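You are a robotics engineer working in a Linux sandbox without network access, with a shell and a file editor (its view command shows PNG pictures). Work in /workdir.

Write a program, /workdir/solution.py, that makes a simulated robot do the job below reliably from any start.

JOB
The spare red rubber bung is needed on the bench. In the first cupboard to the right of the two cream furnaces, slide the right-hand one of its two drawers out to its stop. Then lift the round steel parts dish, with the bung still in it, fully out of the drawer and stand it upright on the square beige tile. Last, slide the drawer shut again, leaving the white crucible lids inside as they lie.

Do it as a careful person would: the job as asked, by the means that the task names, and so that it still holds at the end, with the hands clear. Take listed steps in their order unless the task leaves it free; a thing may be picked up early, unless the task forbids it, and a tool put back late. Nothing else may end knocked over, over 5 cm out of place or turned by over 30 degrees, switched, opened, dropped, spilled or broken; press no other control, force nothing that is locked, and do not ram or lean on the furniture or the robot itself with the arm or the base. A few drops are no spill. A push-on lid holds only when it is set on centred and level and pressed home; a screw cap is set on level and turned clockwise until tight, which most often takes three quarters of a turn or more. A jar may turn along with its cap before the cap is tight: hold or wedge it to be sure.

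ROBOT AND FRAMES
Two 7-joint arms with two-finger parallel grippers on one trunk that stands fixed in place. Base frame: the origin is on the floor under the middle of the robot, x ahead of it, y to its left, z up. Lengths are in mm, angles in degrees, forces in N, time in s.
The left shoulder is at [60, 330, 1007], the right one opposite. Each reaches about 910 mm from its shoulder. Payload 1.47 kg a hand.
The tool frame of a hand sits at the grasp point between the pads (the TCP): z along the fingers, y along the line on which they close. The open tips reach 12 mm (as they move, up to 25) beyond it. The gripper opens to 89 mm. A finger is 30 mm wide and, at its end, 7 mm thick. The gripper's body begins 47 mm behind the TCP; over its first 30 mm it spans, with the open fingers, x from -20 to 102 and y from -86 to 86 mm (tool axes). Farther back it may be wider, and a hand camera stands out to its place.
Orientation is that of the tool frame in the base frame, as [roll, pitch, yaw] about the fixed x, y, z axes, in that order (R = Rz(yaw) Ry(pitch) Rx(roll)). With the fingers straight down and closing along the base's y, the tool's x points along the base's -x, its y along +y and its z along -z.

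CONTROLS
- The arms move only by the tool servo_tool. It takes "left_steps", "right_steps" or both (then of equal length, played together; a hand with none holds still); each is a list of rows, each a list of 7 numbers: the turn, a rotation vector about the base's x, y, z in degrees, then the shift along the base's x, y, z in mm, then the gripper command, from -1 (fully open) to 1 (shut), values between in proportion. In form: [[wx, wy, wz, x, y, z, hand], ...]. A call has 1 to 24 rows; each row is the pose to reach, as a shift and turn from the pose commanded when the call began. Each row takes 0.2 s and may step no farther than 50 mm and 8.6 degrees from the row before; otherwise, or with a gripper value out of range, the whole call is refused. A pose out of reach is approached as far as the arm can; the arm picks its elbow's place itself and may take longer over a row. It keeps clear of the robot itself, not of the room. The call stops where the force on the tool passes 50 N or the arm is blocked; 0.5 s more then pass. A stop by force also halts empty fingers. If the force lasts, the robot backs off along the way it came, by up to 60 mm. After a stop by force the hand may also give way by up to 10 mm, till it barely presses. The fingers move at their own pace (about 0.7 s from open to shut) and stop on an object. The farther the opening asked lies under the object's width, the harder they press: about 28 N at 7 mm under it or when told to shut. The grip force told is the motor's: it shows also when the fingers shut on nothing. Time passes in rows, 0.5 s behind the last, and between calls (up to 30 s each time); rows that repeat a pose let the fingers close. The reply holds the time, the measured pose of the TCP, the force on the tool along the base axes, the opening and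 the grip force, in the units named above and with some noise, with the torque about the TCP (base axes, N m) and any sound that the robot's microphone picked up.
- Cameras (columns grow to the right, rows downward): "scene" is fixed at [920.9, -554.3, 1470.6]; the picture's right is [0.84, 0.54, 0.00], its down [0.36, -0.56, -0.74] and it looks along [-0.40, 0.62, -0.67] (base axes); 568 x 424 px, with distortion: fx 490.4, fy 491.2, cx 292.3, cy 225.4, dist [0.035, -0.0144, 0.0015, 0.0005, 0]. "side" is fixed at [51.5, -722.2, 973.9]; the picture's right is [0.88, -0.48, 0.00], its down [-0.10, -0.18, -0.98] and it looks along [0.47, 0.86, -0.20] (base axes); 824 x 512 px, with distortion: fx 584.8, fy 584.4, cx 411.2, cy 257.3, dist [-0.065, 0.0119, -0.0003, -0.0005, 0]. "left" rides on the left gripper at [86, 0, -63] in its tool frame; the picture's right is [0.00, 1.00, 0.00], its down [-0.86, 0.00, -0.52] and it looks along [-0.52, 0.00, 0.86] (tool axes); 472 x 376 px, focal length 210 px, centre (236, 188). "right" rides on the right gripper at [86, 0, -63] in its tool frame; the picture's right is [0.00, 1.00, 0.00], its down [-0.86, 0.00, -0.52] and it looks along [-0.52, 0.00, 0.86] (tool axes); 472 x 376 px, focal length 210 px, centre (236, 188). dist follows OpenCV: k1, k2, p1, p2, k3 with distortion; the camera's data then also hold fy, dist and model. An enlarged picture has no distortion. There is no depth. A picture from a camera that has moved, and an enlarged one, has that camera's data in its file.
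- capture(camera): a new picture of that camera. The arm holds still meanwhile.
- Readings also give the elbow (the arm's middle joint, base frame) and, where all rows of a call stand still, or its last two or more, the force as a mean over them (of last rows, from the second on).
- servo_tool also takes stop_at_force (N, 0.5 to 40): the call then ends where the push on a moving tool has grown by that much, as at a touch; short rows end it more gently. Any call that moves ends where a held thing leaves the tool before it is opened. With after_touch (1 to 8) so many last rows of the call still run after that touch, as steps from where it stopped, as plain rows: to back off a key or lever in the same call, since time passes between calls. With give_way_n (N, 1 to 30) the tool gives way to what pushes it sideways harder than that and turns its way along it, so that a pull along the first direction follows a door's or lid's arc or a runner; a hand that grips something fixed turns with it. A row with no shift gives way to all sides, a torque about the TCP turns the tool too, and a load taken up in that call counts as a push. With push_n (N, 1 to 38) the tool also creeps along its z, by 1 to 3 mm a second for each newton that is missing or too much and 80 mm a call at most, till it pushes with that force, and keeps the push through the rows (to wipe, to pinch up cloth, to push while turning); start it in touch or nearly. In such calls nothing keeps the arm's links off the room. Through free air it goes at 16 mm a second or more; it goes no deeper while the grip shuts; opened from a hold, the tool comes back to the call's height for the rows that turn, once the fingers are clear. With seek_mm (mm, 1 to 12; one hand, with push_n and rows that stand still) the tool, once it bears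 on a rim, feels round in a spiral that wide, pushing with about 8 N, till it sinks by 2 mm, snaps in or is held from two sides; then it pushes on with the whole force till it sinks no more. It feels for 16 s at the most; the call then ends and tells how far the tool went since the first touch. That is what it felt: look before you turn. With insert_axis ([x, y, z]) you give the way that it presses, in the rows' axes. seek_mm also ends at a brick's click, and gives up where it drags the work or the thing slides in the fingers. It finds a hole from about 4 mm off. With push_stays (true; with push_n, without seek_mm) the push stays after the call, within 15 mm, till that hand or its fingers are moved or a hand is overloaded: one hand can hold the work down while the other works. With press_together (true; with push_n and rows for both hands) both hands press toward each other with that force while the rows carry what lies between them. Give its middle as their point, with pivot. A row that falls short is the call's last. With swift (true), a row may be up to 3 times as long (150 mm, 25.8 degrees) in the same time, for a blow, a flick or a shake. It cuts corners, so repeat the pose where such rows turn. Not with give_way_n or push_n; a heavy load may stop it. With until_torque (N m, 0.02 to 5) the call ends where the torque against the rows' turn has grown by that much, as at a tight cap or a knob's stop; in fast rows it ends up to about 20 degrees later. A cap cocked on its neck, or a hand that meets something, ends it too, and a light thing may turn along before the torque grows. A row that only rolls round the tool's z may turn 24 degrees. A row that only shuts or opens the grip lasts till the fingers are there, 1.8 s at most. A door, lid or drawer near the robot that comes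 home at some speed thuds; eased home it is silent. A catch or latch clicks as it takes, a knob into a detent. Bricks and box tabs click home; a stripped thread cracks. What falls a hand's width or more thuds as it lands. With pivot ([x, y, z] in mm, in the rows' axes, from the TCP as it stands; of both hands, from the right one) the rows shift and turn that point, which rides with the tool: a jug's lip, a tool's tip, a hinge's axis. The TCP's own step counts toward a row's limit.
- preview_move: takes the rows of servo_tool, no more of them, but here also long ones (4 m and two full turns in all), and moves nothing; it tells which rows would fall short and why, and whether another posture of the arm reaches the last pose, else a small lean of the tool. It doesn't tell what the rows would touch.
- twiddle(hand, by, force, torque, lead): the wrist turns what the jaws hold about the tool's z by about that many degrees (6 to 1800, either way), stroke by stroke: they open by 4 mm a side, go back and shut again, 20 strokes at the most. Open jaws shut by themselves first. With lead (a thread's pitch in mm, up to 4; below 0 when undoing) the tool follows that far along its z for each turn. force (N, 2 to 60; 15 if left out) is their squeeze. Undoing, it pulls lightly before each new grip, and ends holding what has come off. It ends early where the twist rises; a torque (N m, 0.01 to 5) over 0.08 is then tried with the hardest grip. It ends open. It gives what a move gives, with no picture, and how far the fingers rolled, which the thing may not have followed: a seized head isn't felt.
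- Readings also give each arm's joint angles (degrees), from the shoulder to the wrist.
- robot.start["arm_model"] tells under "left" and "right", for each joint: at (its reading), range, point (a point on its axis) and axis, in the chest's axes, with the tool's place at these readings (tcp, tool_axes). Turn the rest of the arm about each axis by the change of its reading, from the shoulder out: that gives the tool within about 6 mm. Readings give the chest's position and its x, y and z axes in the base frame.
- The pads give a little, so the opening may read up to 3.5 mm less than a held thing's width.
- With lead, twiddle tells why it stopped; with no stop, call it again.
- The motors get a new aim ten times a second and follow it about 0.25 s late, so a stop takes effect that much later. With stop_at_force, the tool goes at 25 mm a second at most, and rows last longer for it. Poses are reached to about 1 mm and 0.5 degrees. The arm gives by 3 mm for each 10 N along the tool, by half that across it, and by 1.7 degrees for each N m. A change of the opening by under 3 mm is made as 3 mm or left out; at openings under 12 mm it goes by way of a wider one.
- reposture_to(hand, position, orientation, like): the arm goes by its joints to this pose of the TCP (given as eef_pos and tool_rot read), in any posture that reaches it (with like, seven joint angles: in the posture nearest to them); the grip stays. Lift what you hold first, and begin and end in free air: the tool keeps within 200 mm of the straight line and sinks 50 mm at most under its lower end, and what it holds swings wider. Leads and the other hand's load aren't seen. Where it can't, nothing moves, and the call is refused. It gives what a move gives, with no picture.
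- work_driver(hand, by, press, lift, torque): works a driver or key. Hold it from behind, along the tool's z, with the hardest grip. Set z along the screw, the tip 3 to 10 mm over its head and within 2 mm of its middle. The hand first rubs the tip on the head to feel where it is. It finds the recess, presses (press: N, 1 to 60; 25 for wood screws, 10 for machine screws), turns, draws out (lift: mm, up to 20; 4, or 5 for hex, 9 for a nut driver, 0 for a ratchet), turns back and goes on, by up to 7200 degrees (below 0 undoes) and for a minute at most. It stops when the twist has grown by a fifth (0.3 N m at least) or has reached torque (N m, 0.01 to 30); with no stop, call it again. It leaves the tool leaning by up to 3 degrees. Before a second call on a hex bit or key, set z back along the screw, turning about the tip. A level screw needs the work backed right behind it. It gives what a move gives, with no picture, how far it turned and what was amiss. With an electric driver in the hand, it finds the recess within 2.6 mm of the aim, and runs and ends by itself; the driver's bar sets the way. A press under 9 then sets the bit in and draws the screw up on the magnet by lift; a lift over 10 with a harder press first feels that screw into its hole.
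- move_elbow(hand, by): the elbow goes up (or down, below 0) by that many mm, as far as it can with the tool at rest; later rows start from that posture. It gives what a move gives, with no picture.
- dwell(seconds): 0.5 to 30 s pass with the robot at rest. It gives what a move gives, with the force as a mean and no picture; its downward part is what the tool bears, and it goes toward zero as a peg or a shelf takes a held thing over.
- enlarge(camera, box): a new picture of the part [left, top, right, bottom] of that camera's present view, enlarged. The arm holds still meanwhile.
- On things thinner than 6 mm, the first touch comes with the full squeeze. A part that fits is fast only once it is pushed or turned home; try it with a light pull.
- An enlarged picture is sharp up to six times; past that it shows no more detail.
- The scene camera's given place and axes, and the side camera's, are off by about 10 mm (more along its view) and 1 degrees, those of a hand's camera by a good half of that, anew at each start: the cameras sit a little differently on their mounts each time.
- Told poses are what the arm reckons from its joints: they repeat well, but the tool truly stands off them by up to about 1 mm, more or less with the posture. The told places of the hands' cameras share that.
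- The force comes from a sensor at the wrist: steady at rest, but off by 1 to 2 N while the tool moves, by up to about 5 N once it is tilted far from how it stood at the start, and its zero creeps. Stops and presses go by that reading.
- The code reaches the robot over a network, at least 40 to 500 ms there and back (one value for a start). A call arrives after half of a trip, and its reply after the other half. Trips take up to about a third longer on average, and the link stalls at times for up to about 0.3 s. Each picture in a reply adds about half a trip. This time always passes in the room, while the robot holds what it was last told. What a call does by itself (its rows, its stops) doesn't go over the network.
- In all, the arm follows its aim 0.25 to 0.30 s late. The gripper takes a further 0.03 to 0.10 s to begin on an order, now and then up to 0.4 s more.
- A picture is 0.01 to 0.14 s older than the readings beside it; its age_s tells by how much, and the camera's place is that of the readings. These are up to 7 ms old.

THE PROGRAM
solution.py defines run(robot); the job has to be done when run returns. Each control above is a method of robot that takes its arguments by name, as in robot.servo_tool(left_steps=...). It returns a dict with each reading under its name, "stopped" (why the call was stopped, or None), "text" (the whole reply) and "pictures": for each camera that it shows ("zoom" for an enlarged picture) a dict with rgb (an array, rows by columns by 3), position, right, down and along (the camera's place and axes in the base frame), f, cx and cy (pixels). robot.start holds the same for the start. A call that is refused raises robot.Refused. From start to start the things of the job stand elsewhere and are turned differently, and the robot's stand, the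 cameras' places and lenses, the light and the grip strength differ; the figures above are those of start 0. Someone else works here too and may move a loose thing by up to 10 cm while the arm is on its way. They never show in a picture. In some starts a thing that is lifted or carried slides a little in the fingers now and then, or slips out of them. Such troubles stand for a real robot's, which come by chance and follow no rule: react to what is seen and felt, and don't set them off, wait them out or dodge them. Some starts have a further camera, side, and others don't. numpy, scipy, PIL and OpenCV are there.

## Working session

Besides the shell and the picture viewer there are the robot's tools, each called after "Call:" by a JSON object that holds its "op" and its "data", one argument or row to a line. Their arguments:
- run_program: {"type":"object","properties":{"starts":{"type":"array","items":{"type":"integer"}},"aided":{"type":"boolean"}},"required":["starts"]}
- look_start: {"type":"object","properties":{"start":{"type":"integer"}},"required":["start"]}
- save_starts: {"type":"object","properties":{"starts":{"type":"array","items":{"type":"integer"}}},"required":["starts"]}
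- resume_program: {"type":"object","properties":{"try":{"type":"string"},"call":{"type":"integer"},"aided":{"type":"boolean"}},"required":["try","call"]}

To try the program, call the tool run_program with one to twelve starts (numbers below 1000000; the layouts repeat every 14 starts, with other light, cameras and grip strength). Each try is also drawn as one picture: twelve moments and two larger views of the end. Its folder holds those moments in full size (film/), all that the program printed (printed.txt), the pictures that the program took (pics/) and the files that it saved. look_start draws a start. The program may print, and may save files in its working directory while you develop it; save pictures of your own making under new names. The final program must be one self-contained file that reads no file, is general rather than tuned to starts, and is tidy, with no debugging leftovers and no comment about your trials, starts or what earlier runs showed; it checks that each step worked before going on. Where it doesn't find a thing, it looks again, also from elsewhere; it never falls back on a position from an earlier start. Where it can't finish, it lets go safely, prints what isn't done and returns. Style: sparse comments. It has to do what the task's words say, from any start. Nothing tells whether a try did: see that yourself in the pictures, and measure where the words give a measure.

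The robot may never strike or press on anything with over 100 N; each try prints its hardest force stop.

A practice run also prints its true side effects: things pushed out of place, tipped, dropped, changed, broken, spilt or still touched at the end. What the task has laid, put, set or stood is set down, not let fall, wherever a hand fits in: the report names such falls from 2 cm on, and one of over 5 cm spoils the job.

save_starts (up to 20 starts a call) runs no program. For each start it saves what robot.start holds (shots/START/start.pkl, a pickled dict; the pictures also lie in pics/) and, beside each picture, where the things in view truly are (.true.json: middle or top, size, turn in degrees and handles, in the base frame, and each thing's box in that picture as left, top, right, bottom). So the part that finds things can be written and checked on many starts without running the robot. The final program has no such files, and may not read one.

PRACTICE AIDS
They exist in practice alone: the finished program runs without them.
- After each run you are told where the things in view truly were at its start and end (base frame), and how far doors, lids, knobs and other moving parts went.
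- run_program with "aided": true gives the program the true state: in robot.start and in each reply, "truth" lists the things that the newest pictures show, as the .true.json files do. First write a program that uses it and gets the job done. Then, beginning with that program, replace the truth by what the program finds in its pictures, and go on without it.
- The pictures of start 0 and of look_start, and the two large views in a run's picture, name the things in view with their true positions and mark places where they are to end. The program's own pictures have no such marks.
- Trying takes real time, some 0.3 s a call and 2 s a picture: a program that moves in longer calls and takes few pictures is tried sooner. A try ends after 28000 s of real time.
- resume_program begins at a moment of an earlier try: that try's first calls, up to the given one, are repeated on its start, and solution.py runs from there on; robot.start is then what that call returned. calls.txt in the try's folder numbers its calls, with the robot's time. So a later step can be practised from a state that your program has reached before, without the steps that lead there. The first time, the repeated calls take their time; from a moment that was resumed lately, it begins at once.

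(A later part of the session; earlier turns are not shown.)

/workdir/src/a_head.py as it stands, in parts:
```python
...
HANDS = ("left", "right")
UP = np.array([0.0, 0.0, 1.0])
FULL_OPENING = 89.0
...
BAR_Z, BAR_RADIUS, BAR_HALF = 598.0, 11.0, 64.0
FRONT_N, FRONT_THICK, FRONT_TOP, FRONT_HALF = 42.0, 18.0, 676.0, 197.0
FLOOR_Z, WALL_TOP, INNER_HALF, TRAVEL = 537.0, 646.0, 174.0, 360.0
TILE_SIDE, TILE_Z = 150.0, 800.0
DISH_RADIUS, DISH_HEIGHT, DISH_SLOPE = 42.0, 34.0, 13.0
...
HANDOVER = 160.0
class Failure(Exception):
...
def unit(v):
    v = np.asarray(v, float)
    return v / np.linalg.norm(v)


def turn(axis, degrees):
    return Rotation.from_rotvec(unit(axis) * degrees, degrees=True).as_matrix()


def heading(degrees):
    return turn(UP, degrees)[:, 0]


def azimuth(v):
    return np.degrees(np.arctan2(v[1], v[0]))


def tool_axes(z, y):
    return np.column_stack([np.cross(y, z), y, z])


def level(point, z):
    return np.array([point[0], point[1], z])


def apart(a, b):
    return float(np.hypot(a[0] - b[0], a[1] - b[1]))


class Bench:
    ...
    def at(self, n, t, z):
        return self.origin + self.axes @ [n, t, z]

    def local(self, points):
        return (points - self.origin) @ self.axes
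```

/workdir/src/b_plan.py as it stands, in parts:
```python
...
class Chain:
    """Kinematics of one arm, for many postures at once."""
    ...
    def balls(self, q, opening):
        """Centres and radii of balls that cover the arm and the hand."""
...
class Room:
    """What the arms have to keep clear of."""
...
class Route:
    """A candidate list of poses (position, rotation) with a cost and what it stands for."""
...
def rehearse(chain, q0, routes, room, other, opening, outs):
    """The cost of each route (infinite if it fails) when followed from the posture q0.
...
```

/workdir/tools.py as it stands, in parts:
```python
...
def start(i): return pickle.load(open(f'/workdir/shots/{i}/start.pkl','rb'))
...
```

```bash
cd /workdir/src; cat > d_motion.py <<'E'
# ---------------------------------------------------------------- moving

class Arms:
    """The robot's controls, with moves rehearsed on the arm model first."""

    def __init__(self, robot):
        self.robot, self.state = robot, robot.start
        self.chains = {h: Chain(robot.start, h) for h in HANDS}
        self.opening = {h: FULL_OPENING for h in HANDS}
        self.lens_shift = {h: np.zeros(3) for h in HANDS}
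        self.room = None
        self.out = 0.0

    def reading(self, hand, name):
        return np.array(self.state[f"{hand}_{name}"], float)

    def pose(self, hand):
        rot = Rotation.from_euler("xyz", self.reading(hand, "tool_rot"), degrees=True)
        return self.reading(hand, "eef_pos"), rot.as_matrix()

    def width(self, hand):
        return float(self.reading(hand, "width"))

    def send(self, hand, motions, **options):
        grip = 1 - 2 * self.opening[hand] / FULL_OPENING
        rows = [[*map(float, m), grip] for m in motions]
        self.state = self.robot.servo_tool(**{f"{hand}_steps": rows}, **options)
        return not self.state["stopped"]

    def set_opening(self, hand, opening):
        self.opening[hand] = float(opening)
        self.send(hand, [np.zeros(6)])
        return self.width(hand)

    def shift(self, hand, offset, pace, twist=np.zeros(3), **options):
        """Moves from the commanded pose, pace mm a row at most; False if it was stopped."""
        size = max(np.linalg.norm(offset) / pace, np.linalg.norm(twist) / min(8.0, pace / 4))
        rows = max(1, int(np.ceil(size)))
        stride = np.r_[twist, offset] / rows
        calls = -(-rows // 24)
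        for part in np.array_split(np.arange(rows), calls):
            if not self.send(hand, np.outer(np.arange(1, len(part) + 1), stride), **options):
                return False
        return True

    def move(self, hand, pose, pace=35, **options):
        """Goes straight to a pose; False if it was stopped or fell short."""
        for tolerance in (1.0, 2.5):
            position, rot = self.pose(hand)
            offset = pose[0] - position
            twist = Rotation.from_matrix(pose[1] @ rot.T).as_rotvec(degrees=True)
            if np.linalg.norm(offset) < tolerance and np.linalg.norm(twist) < tolerance / 2:
                return True
            if not self.shift(hand, offset, pace, twist, **options):
                return False
        return np.linalg.norm(pose[0] - self.pose(hand)[0]) < 5

    def follow(self, hand, poses, pace=35):
        for pose in poses:
            if not self.move(hand, pose, pace):
                raise Failure(f"the {hand} arm was held up on its way")

    def transits(self, hand, pose, heights):
        """Ways to get above a pose: up while the tool spins, then across."""
        position, rot = self.pose(hand)
        for z, spin in itertools.product(heights, (0, 100, -100)):
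            yield [(level(position, max(position[2], z)), rot @ turn(UP, spin)),
                   (level(pose[0], max(pose[0][2], z)), pose[1])]

    def ranked(self, hand, routes, opening, outs=None):
        """The routes that can be followed from the present posture, the best first."""
        if not routes:
            return []
        idle = HANDS[hand == "left"]
        centres, radii = self.chains[idle].balls(self.reading(idle, "joint angles")[None], FULL_OPENING)
        outs = outs or [self.out] * (len(routes[0].poses) + 1)
        cost = rehearse(self.chains[hand], self.reading(hand, "joint angles"), routes,
                        self.room, (centres[0], radii), opening, outs)
        return [routes[i] for i in np.argsort(cost) if np.isfinite(cost[i])]

    def best(self, hand, make_routes, opening, outs=None):
        """The best route, if need be after the arm has gone back to a plain posture."""
        found = self.ranked(hand, list(make_routes()), opening, outs)
        if not found and self.unwind(hand):
            found = self.ranked(hand, list(make_routes()), opening, outs)
        if not found:
            raise Failure(f"the {hand} arm has no clear way")
        return found[0]

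    def unwind(self, hand):
        return False

    def picture(self, hand):
        view = dict(self.robot.capture(camera=hand)["pictures"][hand])
        view["position"] = view["position"] + self.pose(hand)[1] @ self.lens_shift[hand]
        return view


E
cat > e_job.py <<'E'
# ---------------------------------------------------------------- the job

def finger_reach(lean):
    """How far the lowest corner of a shut finger lies under the TCP when it leans edgeways."""
    lean = np.radians(abs(lean))
    return 25 * np.cos(lean) + 15 * np.sin(lean)


def rim_pinch(bearing, lean, side):
    """The tool's pose, from the dish's foot, that takes the wall at that bearing."""
    outward, slope = heading(bearing), np.radians(DISH_SLOPE)
    down = -UP * np.cos(slope) - outward * np.sin(slope)
    normal = outward * np.cos(slope) - UP * np.sin(slope)
    rot = turn(normal, lean) @ tool_axes(down, normal * side)
    along_rim = np.cross(normal, down) * np.sign(lean) * min(6.0, abs(lean) / 5)
    rim = outward * (DISH_RADIUS - 4 - abs(lean) / 45) + UP * DISH_HEIGHT
    return rim + down * (23 - finger_reach(lean)) - along_rim, rot


class Job(Arms):
    def __init__(self, robot):
        super().__init__(robot)
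        self.hand = None
        self.tile = None

    @property
    def bench(self):
        return self.room.bench

    # -- survey

    def survey_pose(self, hand, swing, sideways=0.0):
        """Takes a hand in front of the bench, its camera turned swing to the left of it."""
        t = self.bench.local(self.pose(hand)[0])[1] + sideways
        routes = []
        for n, dt, z in itertools.product((-120, -180, -240, -300), (-120, 0, 120), (1000, 1060)):
            rot = tool_axes(-UP, heading(self.bench.facing + swing + 90))
            place = self.bench.at(n, t + dt, z)
            cost = abs(n + 240) / 15 + abs(dt) / 30
            routes.append(Route([(place, self.pose(hand)[1]), (place, rot)], cost))
        found = self.ranked(hand, routes, FULL_OPENING)
        if found:
            self.follow(hand, found[0].poses)
        return bool(found)

    def park(self, hand):
        """Takes a hand out of the way of the drawer and of the tile."""
        shoulder, outward = self.chains[hand].shoulder, 1 if hand == "left" else -1
        work = np.array([self.bench.at(n, t, 0) for n in (-TRAVEL, -180, 0) for t in (-200, 0, 200)]
                        + [self.chains[HANDS[hand == "left"]].shoulder])
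        position, rot = self.pose(hand)
        routes = []
        for angle, spin in itertools.product(range(0, 91, 15), (0, 40, 80)):
            place = level(shoulder + 330 * heading(outward * angle), 1060)
            swing = azimuth(place - shoulder) - azimuth(position - shoulder) + outward * spin
            room = min(apart(place, w) for w in work)
            routes.append(Route([(level(position, 1060), rot), (place, turn(UP, swing) @ rot)],
                                max(0, 480 - room) / 10))
        found = self.ranked(hand, routes, FULL_OPENING)
        if found:
            self.follow(hand, found[0].poses)

    # -- drawer

    def handle_routes(self, target):
        bench = self.bench
        here, there = bench.at(-self.out, 0, BAR_Z), bench.at(-target, 0, BAR_Z)
        for tilt, swing, side in itertools.product((45, 52), (-40, -20, 0, 20, 40), (1, -1)):
            inward = turn(bench.t, tilt) @ bench.n
            across = np.cross(inward, bench.t)
            rot = tool_axes(turn(across, swing) @ inward, across * side)
            look = here - 100 * rot[:, 2]
            for way in self.transits(self.hand, (look - 50 * bench.n, rot), (800, 900)):
                yield Route(way + [(look, rot), (here, rot), (there, rot), (there - 50 * rot[:, 2], rot)],
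                            abs(swing) / 8, rot=rot)

    def take_handle(self, target):
        hand = self.hand
        route = self.best(hand, lambda: self.handle_routes(target), 42, [self.out] * 5 + [target] * 2)
        self.opening[hand] = 42.0
        self.follow(hand, route.poses[:3])
        bar = self.find_bar()
        self.follow(hand, [(bar - 45 * route.rot[:, 2], route.rot)])
        bar = self.find_bar()
        self.move(hand, (bar, route.rot), 5, stop_at_force=6)
        return abs(self.set_opening(hand, 0) - 2 * BAR_RADIUS) < 4

    def front_routes(self, target):
        bench, middle = self.bench, FRONT_N + FRONT_THICK / 2
        for t, lean, side in itertools.product((-120, -60, 0, 60, 120), (-30, 0, 30), (1, -1)):
            rot = turn(bench.n, lean) @ tool_axes(-UP, bench.n * side)
            z = FRONT_TOP - 23 + finger_reach(lean)
            here, there = bench.at(middle - self.out, t, z), bench.at(middle - target, t, z)
            for way in self.transits(self.hand, (here, rot), (780, 900)):
                yield Route(way + [(here + 40 * UP, rot), (here, rot), (there, rot), (there + 80 * UP, rot)],
                            abs(lean) / 8 + abs(t) / 40)

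    def take_front(self, target):
        hand = self.hand
        route = self.best(hand, lambda: self.front_routes(target), 48, [self.out] * 5 + [target] * 2)
        self.opening[hand] = 48.0
        self.follow(hand, route.poses[:3])
        self.move(hand, route.poses[3], 5, stop_at_force=6)
        return abs(self.set_opening(hand, 0) - FRONT_THICK) < 4

    def slide(self, target, pace, **options):
        hand, n = self.hand, self.bench.n
        before = self.pose(hand)[0]
        free = self.shift(hand, n * (self.out - target), pace, **options)
        self.out -= (self.pose(hand)[0] - before) @ n
        return free

    def pull_force(self):
        return float(self.reading(self.hand, "wrist_force") @ self.bench.n)

    def let_go(self, opening, retreat):
        self.set_opening(self.hand, opening)
        self.shift(self.hand, retreat, 20)

    def open_drawer(self):
        hand = self.hand
        print("held", self.take_handle(HANDOVER))
        rest = self.pull_force()
        for x in (3, 6, 10, 20):
            self.slide(x, 2)
        self.slide(HANDOVER, 10, give_way_n=8)
        drag = abs(self.pull_force() - rest)
        print("drag", drag)
        self.drag = drag
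        self.let_go(42, -50 * self.pose(hand)[1][:, 2])
        print("held", self.take_front(TRAVEL + 5))
        self.slide(TRAVEL - 15, 10, give_way_n=8)
        print("stop", not self.slide(TRAVEL + 15, 2, stop_at_force=min(40, drag + 10)), self.out)
        self.let_go(48, 80 * UP)

    def shut_drawer(self):
        hand = self.hand
        print("held", self.take_front(HANDOVER))
        self.slide(HANDOVER, 10, give_way_n=8)
        self.let_go(48, 80 * UP)
        print("held", self.take_handle(0))
        self.slide(12, 10, give_way_n=8)
        print("stop", not self.slide(-12, 2, stop_at_force=min(40, self.drag + 12)), self.out)
        self.let_go(42, -100 * self.pose(hand)[1][:, 2])
        self.find_bar()

    # -- dish

    def look_down_on(self, point, height):
        def routes():
            for bearing in range(0, 360, 30):
                pose = (point - 25 * heading(bearing) + height * UP, tool_axes(-UP, heading(bearing + 90)))
                for way in self.transits(self.hand, pose, (780,)):
                    yield Route(way)
        self.opening[self.hand] = FULL_OPENING
        self.follow(self.hand, self.best(self.hand, routes, FULL_OPENING).poses)

    def set_down_poses(self, grasp, foot):
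        """Ways to stand the dish at foot: (cost, position, rotation) of the tool."""
        shoulder = self.chains[self.hand].shoulder
        offset, rot = grasp
        homeward = azimuth(shoulder - foot)
        facing = azimuth(offset - 247 * rot[:, 2])
        for swing, nearer in [(0, 0), (30, 0), (-30, 0), (60, 0), (-60, 0), (0, 12), (0, 24)]:
            spin = turn(UP, homeward - facing + swing)
            yield nearer * 1.2, foot + nearer * heading(homeward) + spin @ offset, spin @ rot

    def dish_routes(self, dish):
        carry_z = TILE_Z + 40
        picks = []
        for lean, side, bearing in itertools.product((0, 25, -25, 45, -45), (1, -1), range(0, 360, 20)):
            offset, rot = rim_pinch(bearing, lean, side)
            if lean and rot[2, 0] < 0:
                continue
            grasp = (dish + offset, rot)
            for way in self.transits(self.hand, grasp, (860,)):
                picks.append(Route(way + [(grasp[0] + 70 * UP, rot), grasp,
                                          (level(dish, carry_z) + offset, rot)],
                                   lean=lean, grasp=(offset, rot)))
        picks = self.ranked(self.hand, picks, 25)
        distance = apart(self.tile, self.chains[self.hand].shoulder)
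        for lean, group in itertools.groupby(sorted(picks, key=lambda r: abs(r.lean)), lambda r: abs(r.lean)):
            reach = 800 + 1.7 * lean
            for pick in list(group)[:16]:
                for cost, place, rot in self.set_down_poses(pick.grasp, self.tile):
                    yield Route(pick.poses + [(place + 40 * UP, rot), (place, rot)],
                                cost + lean / 5 + max(0, distance + 100 - reach) / 5,
                                grasp=pick.grasp, lean=pick.lean)

    def move_dish(self):
        hand = self.hand
        self.look_down_on(self.bench.at(220 - self.out, 0, FLOOR_Z), 290)
        dish = self.find_dish(FLOOR_Z)
        print("DISH", self.bench.local(dish) + [self.out, 0, 0])
        route = self.best(hand, lambda: self.dish_routes(dish), 25)
        print("LEAN", route.lean)
        offset, rot = route.grasp
        self.opening[hand] = 20.0 + abs(route.lean) / 12
        self.follow(hand, route.poses[:3])
        dish = self.find_dish(FLOOR_Z)
        self.follow(hand, [(dish + offset + 30 * UP + 5 * unit(level(offset, 0)), rot)])
        self.move(hand, (dish + offset, rot), 5, stop_at_force=4)
        print("width", self.set_opening(hand, 0))
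        self.picture(hand)
        self.shift(hand, 20 * UP, 8)
        self.picture(hand)
        self.follow(hand, route.poses[4:5], 25)
        self.picture(hand)
        mid = (route.poses[4][0] + route.poses[5][0]) / 2
        self.follow(hand, route.poses[5:6], 25)
        self.picture(hand)
        self.follow(hand, [(route.poses[6][0] + 15 * UP, route.poses[6][1])], 10)
        print("touch", not self.shift(hand, -25 * UP, 2, stop_at_force=3))
        self.picture(hand)
        self.set_opening(hand, 20.0 + abs(route.lean) / 12)
        self.shift(hand, 30 * UP + 5 * unit(level(self.pose(hand)[0] - self.tile, 0)), 10)
        self.shift(hand, 60 * UP - 30 * unit(level(self.tile - self.chains[hand].shoulder, 0)), 20)
        self.picture(hand)

    def run(self):
        self.survey()
        self.hand = min(HANDS, key=lambda h: apart(self.tile, self.chains[h].shoulder))
        self.park(HANDS[self.hand == "left"])
        self.open_drawer()
        self.move_dish()
        self.shut_drawer()


def run(robot):
    Job(robot).run()
E
cat > z_log.py <<'E'


# ======== development logging
import pickle as _pickle
np.set_printoptions(precision=1, suppress=True, linewidth=200)
_LOG = []
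_send, _picture, _ranked = Arms.send, Arms.picture, Arms.ranked
def _send2(self, hand, motions, **o):
    ok = _send(self, hand, motions, **o); s = self.state
    extra = s['text'].split('chest axes')[1].split('\n', 1)[1:] if 'chest axes' in s['text'] else ''
    print(' ', s['t'], hand[0], len(motions), o or '', s[hand + '_eef_pos'], 'F', s[hand + '_wrist_force'], 'w', s[hand + '_width'], s[hand + '_grasp_force'],
          'q', np.round(s[hand + '_joint angles']).astype(int), (s['stopped'] or '')[:70], [k + ':' + str(v) for k, v in s.items() if 'sound' in k or 'heard' in k] or '', extra or '')
    return ok
def _picture2(self, hand):
    r = self.robot.capture(camera=hand)
    self.truth = r.get('truth')
    view = dict(r['pictures'][hand])
    import inspect
    _LOG.append(dict(view=dict(view), hand=hand, pose=self.pose(hand), width=self.width(hand), truth=self.truth, t=r.get('t'), out=self.out,
                     who=[f.function for f in inspect.stack()[1:4]], lens=self.lens_shift[hand].copy(),
                     bench=None if self.room is None else (self.room.bench.origin, self.room.bench.facing)))
    print('  PIC', len(_LOG) - 1, _LOG[-1]['who'], [(x['name'][-4:], x['centre'], x['tilt']) for x in (self.truth or []) if x['name'][-4:] in ('dish', 'bung', 'tile')] or '')
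    view["position"] = view["position"] + self.pose(hand)[1] @ self.lens_shift[hand]
    return view
def _ranked2(self, hand, routes, opening, outs=None):
    f = _ranked(self, hand, routes, opening, outs)
    print('  PLAN', hand, len(routes), '->', len(f), ('gap %.0f margin %.0f q %s' % (f[0].gap, f[0].margin, np.round(f[0].q))) if f else '')
    return f
Arms.send, Arms.picture, Arms.ranked = _send2, _picture2, _ranked2
_run = run
def run(robot):
    try:
        _run(robot)
    finally:
        _pickle.dump(dict(log=_LOG, start=robot.start), open('log.pkl', 'wb'))
E
cat > y_aided.py <<'E'


def _thing(truth, name):
    return next((x for x in truth if name in x['name']), None)
def _survey(self):
    tr = self.robot.start['truth']; d = _thing(tr, 'right drawer')
    self.room = Room(Bench(d['handles'][0], azimuth(-np.array(d['axis']))), -3000)
    for hand, swing in (('left', 45), ('left', 0), ('right', 0)):
        if self.survey_pose(hand, swing): self.picture(hand)
    self.room.furnace_t = 600
    self.tile = level(_thing(tr, 'tile')['centre'], TILE_Z)
def _find_bar(self):
    self.picture(self.hand); d = _thing(self.truth, 'right drawer'); self.out = d['now']
    return np.array(d['handles'][0])
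def _find_dish(self, z):
    self.picture(self.hand); return level(_thing(self.truth, 'dish')['centre'], z)
Job.survey, Job.find_bar, Job.find_dish = _survey, _find_bar, _find_dish
E
cd /workdir; cat src/a_head.py src/b_plan.py src/d_motion.py src/e_job.py src/y_aided.py src/z_log.py > solution.py; python3 -c "import solution"
```

```text
(no output)
```

Call:
{"op": "run_program", "data": {
  "starts": [1],
  "aided": true
}}

```text
start 1: the program ran to its end; ended at 132 s after 74 calls; force stops 0; side effects: none; picture: runs/005_start1/film.png
truly, at the start (base frame, mm): right furnace right drawer middle [785.0, 169.0, 576.0], slid to 0.0 (shut 0.0, open 360.0); cooling tile middle [937.0, 295.0, 794.0], turned 14.0 degrees; right furnace latch middle [236.0, 545.0, 1066.0], turned to -0.0 degrees (shut 0.0, open 120.0)
truly, at the end (base frame, mm): right furnace right drawer middle [785.0, 169.0, 576.0], slid to 0.0 (shut 0.0, open 360.0); steel weighing dish middle [937.0, 299.0, 817.0], turned 135.0 degrees; cooling tile middle [937.0, 295.0, 794.0], turned 14.0 degrees; right furnace cupboard right door middle [675.0, 68.0, 298.0], turned to 0.0 degrees (shut 0.0, open 105.0)
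truly, parts that move: right furnace right drawer slides from 0 (shut) to 360 (open) mm: 0 at the start, 0 to 360 on the way, 0 at the end; right furnace latch turns from 0 (shut) to 120 (open) degrees: -0 at the start, -0 to -0 on the way, -0 at the end; right furnace cupboard right door turns from 0 (shut) to 105 (open) degrees: 0 at the start, 0 to 0 on the way, 0 at the end; right furnace left drawer slides from 0 (shut) to 360 (open) mm: 0 at the start, 0 to 0 on the way, 0 at the end
gin 45 q [ 52.  49. -20.  84.  20.  51. -20.]
  97.0 l 19  [430.0, -187.0, 780.3] F [0.7, 0.3, -0.1] w 48.4 0.1 q [ 69  47 -20  83  18  54   0]   
  98.2 l 2  [428.3, -186.9, 717.3] F [0.2, -0.3, 0.1] w 48.4 0.0 q [ 69  53 -19  83  21  47  -2]   
  100.6 l 8 {'stop_at_force': 6} [428.9, -187.5, 678.4] F [0.0, -0.3, 0.1] w 48.4 0.0 q [ 68  58 -17  81  21  44  -2]   
  101.8 l 1  [427.2, -188.7, 678.5] F [-1.5, -2.4, -0.1] w 16.1 28.5 q [ 68  58 -17  81  21  44  -2]   
held True
  106.7 l 21 {'give_way_n': 8} [569.0, -46.7, 678.3] F [-2.2, -3.2, 0.3] w 16.1 27.8 q [ 49  57 -16  82  21  44 -20]   
  107.9 l 1  [572.0, -43.8, 678.2] F [0.4, -0.1, 0.1] w 47.7 0.1 q [ 49  57 -17  82  20  44 -20]   
  109.4 l 4  [571.7, -44.2, 758.3] F [0.3, -0.5, -0.3] w 47.7 0.2 q [ 50  48 -18  84  18  50 -19]   
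  PLAN left 120 -> 35 gap 31 margin 34 q [ 67.  78. -38.  75. -12.  40.  19.]
  110.6 l 2  [571.7, -44.1, 799.5] F [0.3, -0.2, -0.1] w 41.5 0.1 q [ 50  44 -19  84  16  55 -18]   
  113.3 l 6  [450.4, -166.4, 800.8] F [0.2, 1.2, -0.4] w 41.5 0.0 q [ 87  63 -37  67 -10  72  23]   
  115.7 l 5  [483.9, -131.5, 668.6] F [0.3, 1.3, -0.6] w 41.5 0.0 q [ 81  75 -34  67 -10  60  27]   
  PIC 12 ['_find_bar', 'take_handle', 'shut_drawer'] [('tile', [937.0, 295.0, 794.0], 0)]
  117.1 l 2  [514.0, -101.9, 630.3] F [0.0, 1.7, -0.8] w 41.5 0.0 q [ 78  79 -35  67  -8  54  26]   
  PIC 13 ['_find_bar', 'take_handle', 'shut_drawer'] [('tile', [937.0, 295.0, 794.0], 0)]
  119.9 l 10 {'stop_at_force': 6} [537.3, -78.6, 598.2] F [0.3, 1.3, -0.6] w 41.5 0.0 q [ 75  83 -35  65  -9  51  26]   
  121.1 l 1  [537.1, -78.3, 598.4] F [-1.9, 3.8, 1.3] w 21.7 27.7 q [ 75  84 -35  65  -9  51  27]   
held True
  124.8 l 15 {'give_way_n': 8} [639.4, 24.3, 598.2] F [-2.5, 1.7, 1.2] w 21.7 27.6 q [ 64  83 -37  70 -12  38  20]   
  127.7 l 13 {'stop_at_force': 13.131370849898476} [649.1, 33.7, 598.2] F [-1.2, 1.6, 0.7] w 21.7 28.0 q [ 62  84 -38  69 -12  38  19] stopped in row 12 (left hand): the force on the tool changed by as muc  ["stopped in row 12 (left hand): the force on the tool changed by as much as was asked; the commanded pose now lies on the row's line, as far along as the tool got"]
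stop True -0.09191898578662716
  128.7 l 1  [650.0, 33.3, 597.6] F [0.2, 1.3, -0.4] w 41.9 0.1 q [ 62  84 -37  69 -12  38  19]   
  131.3 l 6  [600.4, -15.7, 667.3] F [0.2, 1.2, -0.7] w 41.9 0.1 q [ 71  72 -38  78 -13  44  20]   
  PIC 14 ['_find_bar', 'shut_drawer', 'run'] [('tile', [937.0, 295.0, 794.0], 0)]
```

```bash
cd /workdir/runs/005_start1; sed -e 's/stopped in row.*/STOP/' -e "s/('tile'[^)]*)//" printed.txt | cut -c1-200 | sed -n '8,78p'; ls
```

```text
  PLAN right 24 -> 0 
  PLAN right 21 -> 20 gap 76 margin 38 q [  25.  -77.  -46.  122.  -52.  117. -103.]
  8.1 r 1  [418.9, -196.2, 1059.9] F [-0.1, 0.1, -0.2] w 88.7 0.0 q [  92  -38  -53  119  -29   87 -132]   
  12.1 r 16  [144.4, -649.4, 1059.6] F [-0.2, 0.0, -0.3] w 88.7 0.1 q [  24  -77  -46  122  -51  117 -103]   
  PLAN left 120 -> 36 gap 31 margin 28 q [  58.   73.   -2.   65.  -48.   65. -137.]
  15.5 l 13  [564.4, -52.8, 800.0] F [0.0, 1.4, -0.3] w 41.5 0.0 q [  53   48   -3   81  -47   66 -148]   
  17.3 l 5  [599.0, -16.7, 668.7] F [0.2, 1.4, -0.7] w 41.5 0.0 q [  50   64   -7   76  -50   54 -143]   
  PIC 2 ['_find_bar', 'take_handle', 'open_drawer'] []
  18.5 l 2  [626.5, 10.5, 630.3] F [0.4, 1.3, -0.2] w 41.5 0.0 q [  47   70   -8   72  -51   51 -143]   
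  PIC 3 ['_find_bar', 'take_handle', 'open_drawer'] []
  21.3 l 10 {'stop_at_force': 6} [648.8, 32.9, 598.0] F [0.1, 1.2, -0.4] w 41.5 0.1 q [  44   76   -9   66  -52   48 -144]   
  22.6 l 1  [648.8, 33.5, 598.7] F [1.4, 2.8, 1.0] w 21.7 27.8 q [  44   76   -9   66  -52   48 -144]   
held True
  23.6 l 2  [648.7, 33.3, 598.6] F [2.5, 4.7, 2.5] w 21.7 28.2 q [  44   76   -9   66  -52   48 -144]   
  24.9 l 3  [647.4, 31.8, 598.8] F [8.6, 5.6, 0.4] w 21.7 28.3 q [  44   76   -9   66  -52   49 -143]   
  26.3 l 4  [641.2, 25.5, 598.9] F [6.9, 4.4, 1.1] w 21.7 27.3 q [  45   76   -9   66  -52   49 -143]   
  28.0 l 5  [632.8, 17.4, 598.8] F [4.0, 3.0, 1.7] w 21.7 27.7 q [  46   76   -9   67  -52   50 -142]   
  31.4 l 14 {'give_way_n': 8} [534.8, -80.5, 599.0] F [3.4, 2.4, 2.2] w 21.7 27.7 q [  56   77   -4   62  -48   61 -137]   
drag 1.131370849898476
  33.5 l 1  [534.7, -80.5, 599.0] F [0.1, 1.5, -0.7] w 41.9 0.0 q [  56   77   -4   63  -48   61 -137]   
  34.7 l 3  [508.2, -106.7, 632.7] F [0.3, 1.3, -0.6] w 41.9 0.2 q [  59   73   -2   64  -47   65 -137]   
  PLAN left 180 -> 24 gap 48 margin 44 q [ 63.  47. -11.  84.  10.  50.   4.]
  38.2 l 13  [508.7, -106.6, 780.7] F [0.1, 1.2, -0.4] w 48.0 0.0 q [ 69  54 -16  77 -34  66 -48]   
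  41.3 l 12  [570.0, -45.0, 779.4] F [-0.1, -0.3, -0.2] w 48.0 0.0 q [ 45  45 -11  84  10  52 -14]   
  42.3 l 2  [572.5, -45.3, 719.0] F [0.6, -0.5, 0.0] w 48.0 0.0 q [ 43  52 -10  83  11  46 -15]   
  44.8 l 9 {'stop_at_force': 6} [569.7, -45.7, 676.9] F [0.0, -0.9, 0.1] w 48.0 0.0 q [ 43  56  -9  82  11  42 -14]   
  46.0 l 1  [568.4, -47.2, 677.2] F [-3.0, -2.3, 0.7] w 16.1 27.8 q [ 43  56  -8  82  11  42 -15]   
held True
  50.5 l 19 {'give_way_n': 8} [443.9, -171.9, 677.2] F [3.1, 2.3, 0.5] w 16.1 27.5 q [59 56 -8 83  9 42  3]   
  55.0 l 19 {'stop_at_force': 11.131370849898476} [426.5, -189.5, 677.2] F [-0.6, 1.3, 0.1] w 16.1 27.8 q [61 57 -8 81  9 43  5] STOP
stop True 362.1800933237496
  56.0 l 1  [426.6, -189.6, 677.3] F [0.1, 0.1, -0.1] w 48.0 0.0 q [60 57 -7 81  9 43  5]   
  57.5 l 4  [426.1, -189.0, 757.5] F [0.2, -0.4, -0.1] w 48.0 0.1 q [61 47 -8 84  8 49  6]   
  PLAN left 36 -> 30 gap 101 margin 53 q [ 48.  45. -13.  75.  11.  60.   3.]
  58.9 l 1  [426.0, -189.4, 779.5] F [0.2, -0.5, 0.0] w 88.7 0.1 q [61 45 -8 84  7 52  6]   
  60.8 l 6  [569.2, -80.2, 827.2] F [-0.2, -0.7, 0.0] w 88.7 0.0 q [ 47  45 -12  76  10  60   4]   
  PIC 4 ['_find_dish', 'move_dish', 'run'] [('dish', [543.0, -166.0, 554.0], 0), , ('bung', [542.0, -167.0, 554.0], 0)]
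DISH [146.5 -65.8 537. ]
  PLAN left 324 -> 47 gap 47 margin 43 q [ 47.  40. -10.  78.  21.  58.  19.]
  PLAN left 329 -> 61 gap 35 margin 26 q [  9.  70.  -9.  48.  37.  18. -52.]
LEAN 45
  63.6 l 1  [569.7, -79.3, 859.7] F [-0.1, -0.1, -0.5] w 23.6 0.2 q [ 47  43 -12  74   9  64   4]   
  66.7 l 12  [509.8, -148.1, 860.4] F [-0.2, -3.5, 0.2] w 23.6 0.0 q [   8   38   37  103   42   28 -116]   
  68.9 l 7  [509.1, -147.6, 645.8] F [-0.1, -2.7, 0.2] w 23.6 0.1 q [  10   69   38   92   43   15 -135]   
  PIC 5 ['_find_dish', 'move_dish', 'run'] [('dish', [543.0, -166.0, 554.0], 0), , ('bung', [542.0, -167.0, 554.0], 0)]
  70.1 l 2  [505.0, -144.8, 606.7] F [-0.1, -3.1, 0.1] w 23.6 0.0 q [  10   76   38   88   42   13 -138]   
  72.4 l 7 {'stop_at_force': 4} [508.7, -147.1, 576.1] F [-0.1, -2.9, 1.0] w 23.6 0.2 q [  12   81   37   82   40   14 -138] STOP
  73.7 l 1  [509.3, -147.2, 577.2] F [0.6, -3.2, 2.5] w 9.3 27.6 q [  11   81   37   82   40   14 -138]   
width 9.3
  PIC 6 ['move_dish', 'run', 'run'] [('dish', [544.0, -167.0, 554.0], 1), , ('bung', [545.0, -169.0, 554.0], 1)]
  75.1 l 3  [508.6, -147.3, 596.2] F [-0.1, -3.0, -0.3] w 9.3 27.8 q [  11   77   37   85   40   14 -137]   
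  PIC 7 ['move_dish', 'run', 'run'] [('dish', [544.0, -167.0, 573.0], 1), , ('bung', [545.0, -169.0, 573.0], 1)]
  78.3 l 12  [509.2, -146.3, 878.5] F [0.0, -2.9, -0.6] w 9.3 27.6 q [   6   36   39  104   40   29 -114]   
  PIC 8 ['move_dish', 'run', 'run'] [('dish', [545.0, -166.0, 854.0], 2), , ('bung', [545.0, -168.0, 854.0], 2)]
  83.9 l 24  [915.3, 261.9, 880.1] F [-0.7, -0.8, -1.6] w 7.8 27.8 q [  9  66  -9  50  36  21 -51]   
  PIC 9 ['move_dish', 'run', 'run'] [('dish', [937.0, 296.0, 853.0], 3), , ('bung', [940.0, 296.0, 853.0], 3)]
  85.3 l 3  [914.7, 264.2, 853.8] F [-0.7, -0.5, -1.0] w 7.8 27.8 q [  9  68  -9  49  36  19 -51]   
  87.6 l 13 {'stop_at_force': 3} [915.4, 263.8, 844.3] F [-0.3, -0.6, 0.0] w 7.8 27.9 q [  9  70  -8  49  36  18 -51] STOP
touch True
  PIC 10 ['move_dish', 'run', 'run'] [('dish', [937.0, 298.0, 818.0], 3), , ('bung', [940.0, 298.0, 818.0], 3)]
  89.0 l 1  [915.4, 263.8, 844.3] F [-0.4, -0.4, -1.2] w 23.2 0.0 q [  9  70  -8  49  36  18 -51]   
  90.6 l 4  [912.3, 259.5, 874.7] F [-0.8, -0.7, -1.2] w 23.2 0.0 q [ 10  65  -9  52  35  19 -50]   
  92.1 l 4  [882.2, 260.9, 934.1] F [-0.7, -0.8, -1.4] w 23.2 0.1 q [ 11  51  -9  67  35  18 -52]   
  PIC 11 ['move_dish', 'run', 'run'] [('dish', [937.0, 299.0, 817.0], 0), , ('bung', [940.0, 298.0, 817.0], 0)]
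  PLAN left 180 -> 64 gap 48 margin 45 q [ 52.  49. -20.  84.  20.  51. -20.]
  97.0 l 19  [430.0, -187.0, 780.3] F [0.7, 0.3, -0.1] w 48.4 0.1 q [ 69  47 -20  83  18  54   0]   
  98.2 l 2  [428.3, -186.9, 717.3] F [0.2, -0.3, 0.1] w 48.4 0.0 q [ 69  53 -19  83  21  47  -2]   
  100.6 l 8 {'stop_at_force': 6} [428.9, -187.5, 678.4] F [0.0, -0.3, 0.1] w 48.4 0.0 q [ 68  58 -17  81  21  44  -2]   
  101.8 l 1  [427.2, -188.7, 678.5] F [-1.5, -2.4, -0.1] w 16.1 28.5 q [ 68  58 -17  81  21  44  -2]   
held True
  106.7 l 21 {'give_way_n': 8} [569.0, -46.7, 678.3] F [-2.2, -3.2, 0.3] w 16.1 27.8 q [ 49  57 -16  82  21  44 -20]   
calls.txt
film
film.png
log.pkl
pics
printed.txt
solution.py
```

View /workdir/runs/005_start1/film.png

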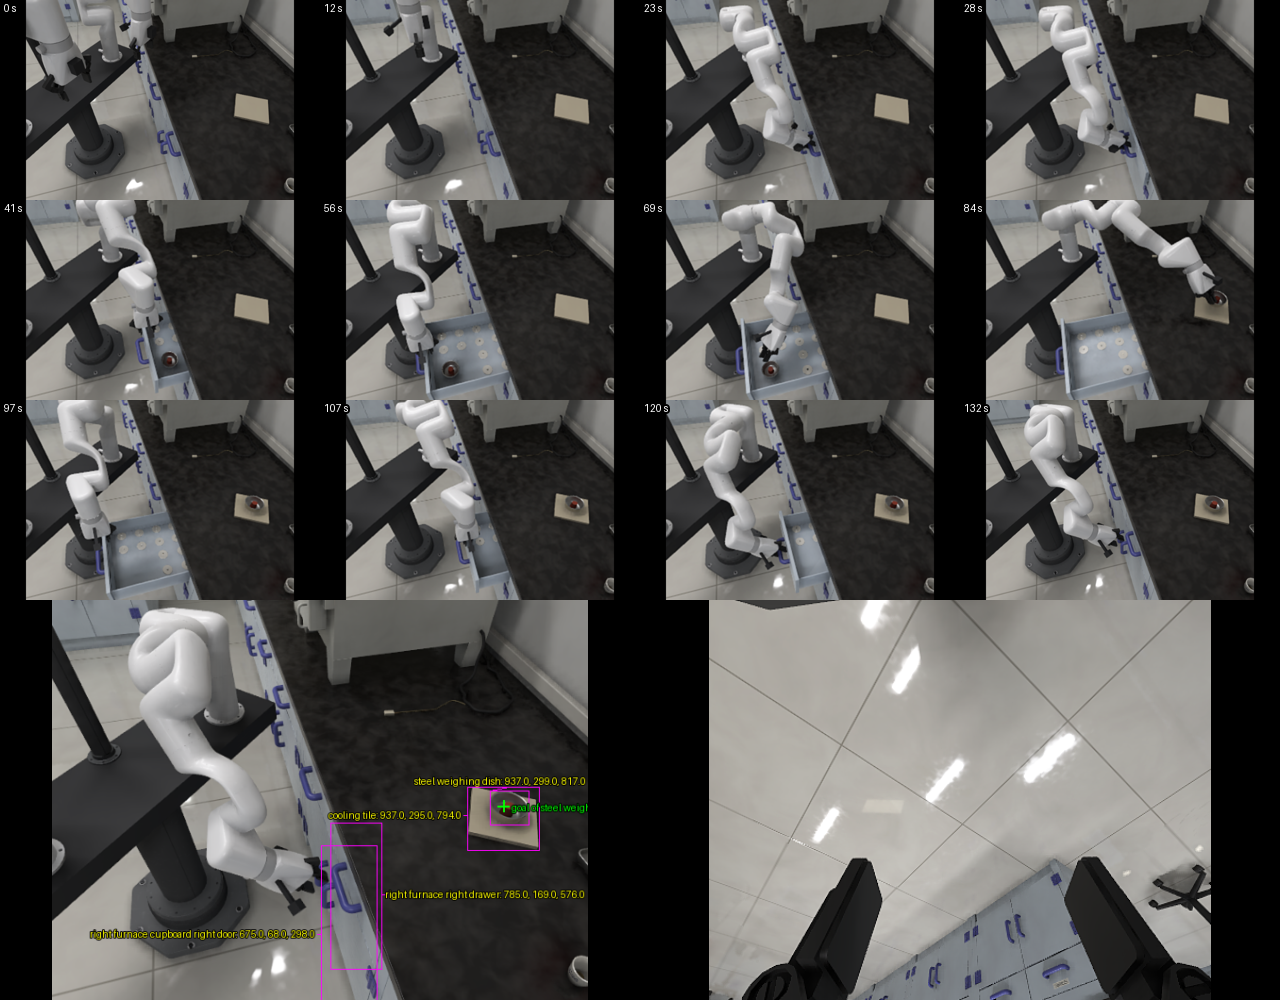

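```bash
cd /workdir/src; python3 - <<'E'
s=open('z_log.py').read()
s=s.replace("_LOG = []\n","_LOG = []\nimport builtins as _b\n_DBG = open('debug.txt', 'w')\ndef _dbg(*a):\n    _b.print(*a, file=_DBG, flush=True)\ndef print(*a):\n    _b.print(*a); _dbg(*a)\n")
s=s.replace("    print(' ', s['t']","    _dbg(' ', s['t']").replace("    print('  P","    _dbg('  P")
s=s.replace("(s['stopped'] or '')[:70]","(s['stopped'] or '').split('): ')[-1][:60]").replace(", extra or '')",", [e for e in ''.join(extra).split('\\n') if e and not e.startswith('stopped')] or '')")
open('z_log.py','w').write(s)
s=open('e_job.py').read()
s=s.replace('print("held", ','_dbg("held", ').replace('print("width"','_dbg("width"').replace('print("touch"','_dbg("touch"')
open('e_job.py','w').write(s)
E
cd /workdir; cat src/a_head.py src/b_plan.py src/d_motion.py src/e_job.py src/y_aided.py src/z_log.py > solution.py
```

```text
(no output)
```

Call:
{"op": "run_program", "data": {
  "starts": [0,2,3,5,6,12],
  "aided": true
}}

```text
start 0: the program ran to its end; ended at 142 s after 76 calls; force stops 0; side effects: none; picture: runs/006_start0/film.png
truly, at the start (base frame, mm): right furnace right drawer middle [785.0, 169.0, 576.0], slid to 0.0 (shut 0.0, open 360.0); cooling tile middle [810.0, 414.0, 794.0], turned 13.0 degrees; right furnace latch middle [236.0, 545.0, 1066.0], turned to -0.0 degrees (shut 0.0, open 120.0); spare thermocouple middle [616.0, 622.0, 792.0], turned 35.0 degrees
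truly, at the end (base frame, mm): right furnace right drawer middle [785.0, 169.0, 576.0], slid to -0.0 (shut 0.0, open 360.0); steel weighing dish middle [816.0, 421.0, 817.0], turned 128.0 degrees; cooling tile middle [810.0, 414.0, 794.0], turned 13.0 degrees; right furnace cupboard right door middle [675.0, 68.0, 298.0], turned to 0.0 degrees (shut 0.0, open 105.0)
truly, parts that move: right furnace right drawer slides from 0 (shut) to 360 (open) mm: 0 at the start, 0 to 360 on the way, -0 at the end; right furnace latch turns from 0 (shut) to 120 (open) degrees: -0 at the start, -0 to -0 on the way, -0 at the end; right furnace cupboard right door turns from 0 (shut) to 105 (open) degrees: 0 at the start, 0 to 0 on the way, 0 at the end; right furnace left drawer slides from 0 (shut) to 360 (open) mm: 0 at the start, 0 to 0 on the way, 0 at the end
drag 2.899137802864845
stop True 362.5336467143429
DISH [112.9 -89.8 537. ]
LEAN -25
stop False -0.07770542341352105

start 2: the program ran to its end; ended at 128 s after 76 calls; force stops 0; side effects: none; picture: runs/006_start2/film.png
truly, at the start (base frame, mm): right furnace right drawer middle [785.0, 169.0, 576.0], slid to 0.0 (shut 0.0, open 360.0); cooling tile middle [866.0, 369.0, 794.0], turned 114.0 degrees; right furnace latch middle [236.0, 545.0, 1066.0], turned to -0.0 degrees (shut 0.0, open 120.0)
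truly, at the end (base frame, mm): right furnace right drawer middle [785.0, 169.0, 576.0], slid to -0.0 (shut 0.0, open 360.0); steel weighing dish middle [868.0, 371.0, 817.0], turned 121.0 degrees; cooling tile middle [866.0, 369.0, 794.0], turned 114.0 degrees; right furnace cupboard right door middle [675.0, 68.0, 298.0], turned to 0.0 degrees (shut 0.0, open 105.0)
truly, parts that move: right furnace right drawer slides from 0 (shut) to 360 (open) mm: 0 at the start, 0 to 360 on the way, -0 at the end; right furnace latch turns from 0 (shut) to 120 (open) degrees: -0 at the start, -0 to -0 on the way, -0 at the end; right furnace cupboard right door turns from 0 (shut) to 105 (open) degrees: 0 at the start, 0 to 0 on the way, 0 at the end; right furnace left drawer slides from 0 (shut) to 360 (open) mm: 0 at the start, 0 to 0 on the way, 0 at the end
drag 4.879036790187178
stop False 362.6750680705802
DISH [180.9 -89.8 537. ]
LEAN -25
stop False -0.3605481358881324

start 3: the program ran to its end; ended at 159 s after 71 calls; force stops 0; side effects: none; picture: runs/006_start3/film.png
truly, at the start (base frame, mm): right furnace right drawer middle [609.0, 629.0, 576.0], slid to 0.0 (shut 0.0, open 360.0); cooling tile middle [614.0, 768.0, 794.0], turned -111.0 degrees
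truly, at the end (base frame, mm): right furnace right drawer middle [609.0, 629.0, 576.0], slid to -0.0 (shut 0.0, open 360.0); steel weighing dish middle [614.0, 770.0, 817.0], turned 130.0 degrees; cooling tile middle [614.0, 768.0, 794.0], turned -111.0 degrees; right furnace cupboard right door middle [499.0, 528.0, 298.0], turned to 0.0 degrees (shut 0.0, open 105.0); rubber bung middle [615.0, 769.0, 817.0], turned 131.0 degrees
truly, parts that move: right furnace right drawer slides from 0 (shut) to 360 (open) mm: 0 at the start, 0 to 360 on the way, -0 at the end; right furnace cupboard right door turns from 0 (shut) to 105 (open) degrees: 0 at the start, 0 to 0 on the way, 0 at the end; right furnace left drawer slides from 0 (shut) to 360 (open) mm: 0 at the start, 0 to 0 on the way, 0 at the end
drag 2.9698484809835
stop True 363.2407534955294
DISH [177.3 -89.8 537. ]
LEAN 0
stop True -0.08775592975239732

start 5: the program ran to its end; ended at 132 s after 76 calls; force stops 0; side effects: none; picture: runs/006_start5/film.png
truly, at the start (base frame, mm): right furnace right drawer middle [825.0, 64.0, 576.0], slid to 0.0 (shut 0.0, open 360.0); cooling tile middle [743.0, 56.0, 794.0], turned 162.0 degrees
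truly, at the end (base frame, mm): right furnace right drawer middle [825.0, 64.0, 576.0], slid to 0.0 (shut 0.0, open 360.0); steel weighing dish middle [746.0, 56.0, 817.0], turned 28.0 degrees; cooling tile middle [743.0, 56.0, 794.0], turned 162.0 degrees; rubber bung middle [745.0, 55.0, 817.0], turned 27.0 degrees; right furnace cupboard right door middle [676.0, 71.0, 298.0], turned to 0.0 degrees (shut 0.0, open 105.0)
truly, parts that move: right furnace right drawer slides from 0 (shut) to 360 (open) mm: 0 at the start, 0 to 360 on the way, 0 at the end; right furnace cupboard right door turns from 0 (shut) to 105 (open) degrees: 0 at the start, 0 to 0 on the way, 0 at the end; right furnace left drawer slides from 0 (shut) to 360 (open) mm: 0 at the start, 0 to 0 on the way, 0 at the end
drag 2.7
stop True 363.3
DISH [184.3 -89.  537. ]
LEAN -25
stop True -0.0999999999999659

start 6: the program ran to its end; ended at 139 s after 76 calls; force stops 0; side effects: none; picture: runs/006_start6/film.png
truly, at the start (base frame, mm): right furnace right drawer middle [629.0, -608.0, 576.0], slid to 0.0 (shut 0.0, open 360.0); cooling tile middle [685.0, -544.0, 794.0], turned -63.0 degrees
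truly, at the end (base frame, mm): right furnace right drawer middle [629.0, -608.0, 576.0], slid to -0.0 (shut 0.0, open 360.0); steel weighing dish middle [685.0, -546.0, 817.0], turned -165.0 degrees; cooling tile middle [685.0, -544.0, 794.0], turned -63.0 degrees; rubber bung middle [686.0, -545.0, 817.0], turned -165.0 degrees; right furnace cupboard right door middle [528.0, -498.0, 298.0], turned to 0.0 degrees (shut 0.0, open 105.0); right furnace left drawer middle [908.0, -329.0, 576.0], slid to 0.0 (shut 0.0, open 360.0)
truly, parts that move: right furnace right drawer slides from 0 (shut) to 360 (open) mm: 0 at the start, 0 to 360 on the way, -0 at the end; right furnace cupboard right door turns from 0 (shut) to 105 (open) degrees: 0 at the start, 0 to 0 on the way, 0 at the end; right furnace left drawer slides from 0 (shut) to 360 (open) mm: 0 at the start, 0 to 0 on the way, 0 at the end
drag 3.606244584051392
stop True 363.1700428174108
DISH [117.8 -89.8 537. ]
LEAN 0
stop False 0.20011203589162996

start 12: the program crashed; ended at 72 s after 35 calls; force stops 0; side effects: weighing dish was dragged, not carried; picture: runs/006_start12/film.png
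truly, at the start (base frame, mm): right furnace right drawer middle [775.0, 64.0, 576.0], slid to 0.0 (shut 0.0, open 360.0); cooling tile middle [739.0, 183.0, 794.0], turned -67.0 degrees; right furnace latch middle [652.0, 719.0, 1066.0], turned to -0.0 degrees (shut 0.0, open 120.0)
truly, at the end (base frame, mm): right furnace right drawer middle [415.0, 64.0, 576.0], slid to 360.0 (shut 0.0, open 360.0); steel weighing dish middle [336.0, -25.0, 554.0], turned 0.0 degrees; cooling tile middle [739.0, 183.0, 794.0], turned -67.0 degrees; crucible lid middle [414.0, 104.0, 543.0], turned -103.0 degrees; rubber bung middle [335.0, -25.0, 554.0], turned 0.0 degrees; crucible lid middle [315.0, 104.0, 543.0], turned -97.0 degrees; crucible lid middle [514.0, 25.0, 543.0], turned -92.0 degrees; crucible lid middle [514.0, 105.0, 543.0], turned -77.0 degrees; crucible lid middle [415.0, 189.0, 543.0], turned -97.0 degrees; crucible lid middle [315.0, 191.0, 543.0], turned -77.0 degrees; crucible lid middle [513.0, -64.0, 543.0], turned -93.0 degrees; crucible lid middle [517.0, 191.0, 543.0], turned -97.0 degrees; crucible lid middle [610.0, 105.0, 543.0], turned 0.0 degrees; crucible lid middle [618.0, 20.0, 543.0], turned -84.0 degrees; crucible lid middle [613.0, 187.0, 543.0], turned -102.0 degrees; crucible lid middle [614.0, -64.0, 543.0], turned -99.0 degrees
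truly, parts that move: right furnace right drawer slides from 0 (shut) to 360 (open) mm: 0 at the start, 0 to 360 on the way, 360 at the end; right furnace latch turns from 0 (shut) to 120 (open) degrees: -0 at the start, -0 to -0 on the way, -0 at the end; right furnace cupboard right door turns from 0 (shut) to 105 (open) degrees: 0 at the start, 0 to 0 on the way, 0 at the end; right furnace left drawer slides from 0 (shut) to 360 (open) mm: 0 at the start, 0 to 0 on the way, 0 at the end
drag 3.6999999999999997
stop True 363.0
DISH [117. -89. 537.]
Traceback (most recent call last):
  File "solution.py", line 613, in run
    _run(robot)
    ~~~~^^^^^^^
  File "solution.py", line 557, in run
    Job(robot).run()
    ~~~~~~~~~~~~~~^^
  File "solution.py", line 552, in run
    self.move_dish()
    ~~~~~~~~~~~~~~^^
  File "solution.py", line 522, in move_dish
    route = self.best(hand, lambda: self.dish_routes(dish), 25)
  File "solution.py", line 316, in best
    raise Failure(f"the {hand} arm has no clear way")
<run_path>.Failure: the left arm has no clear way
```

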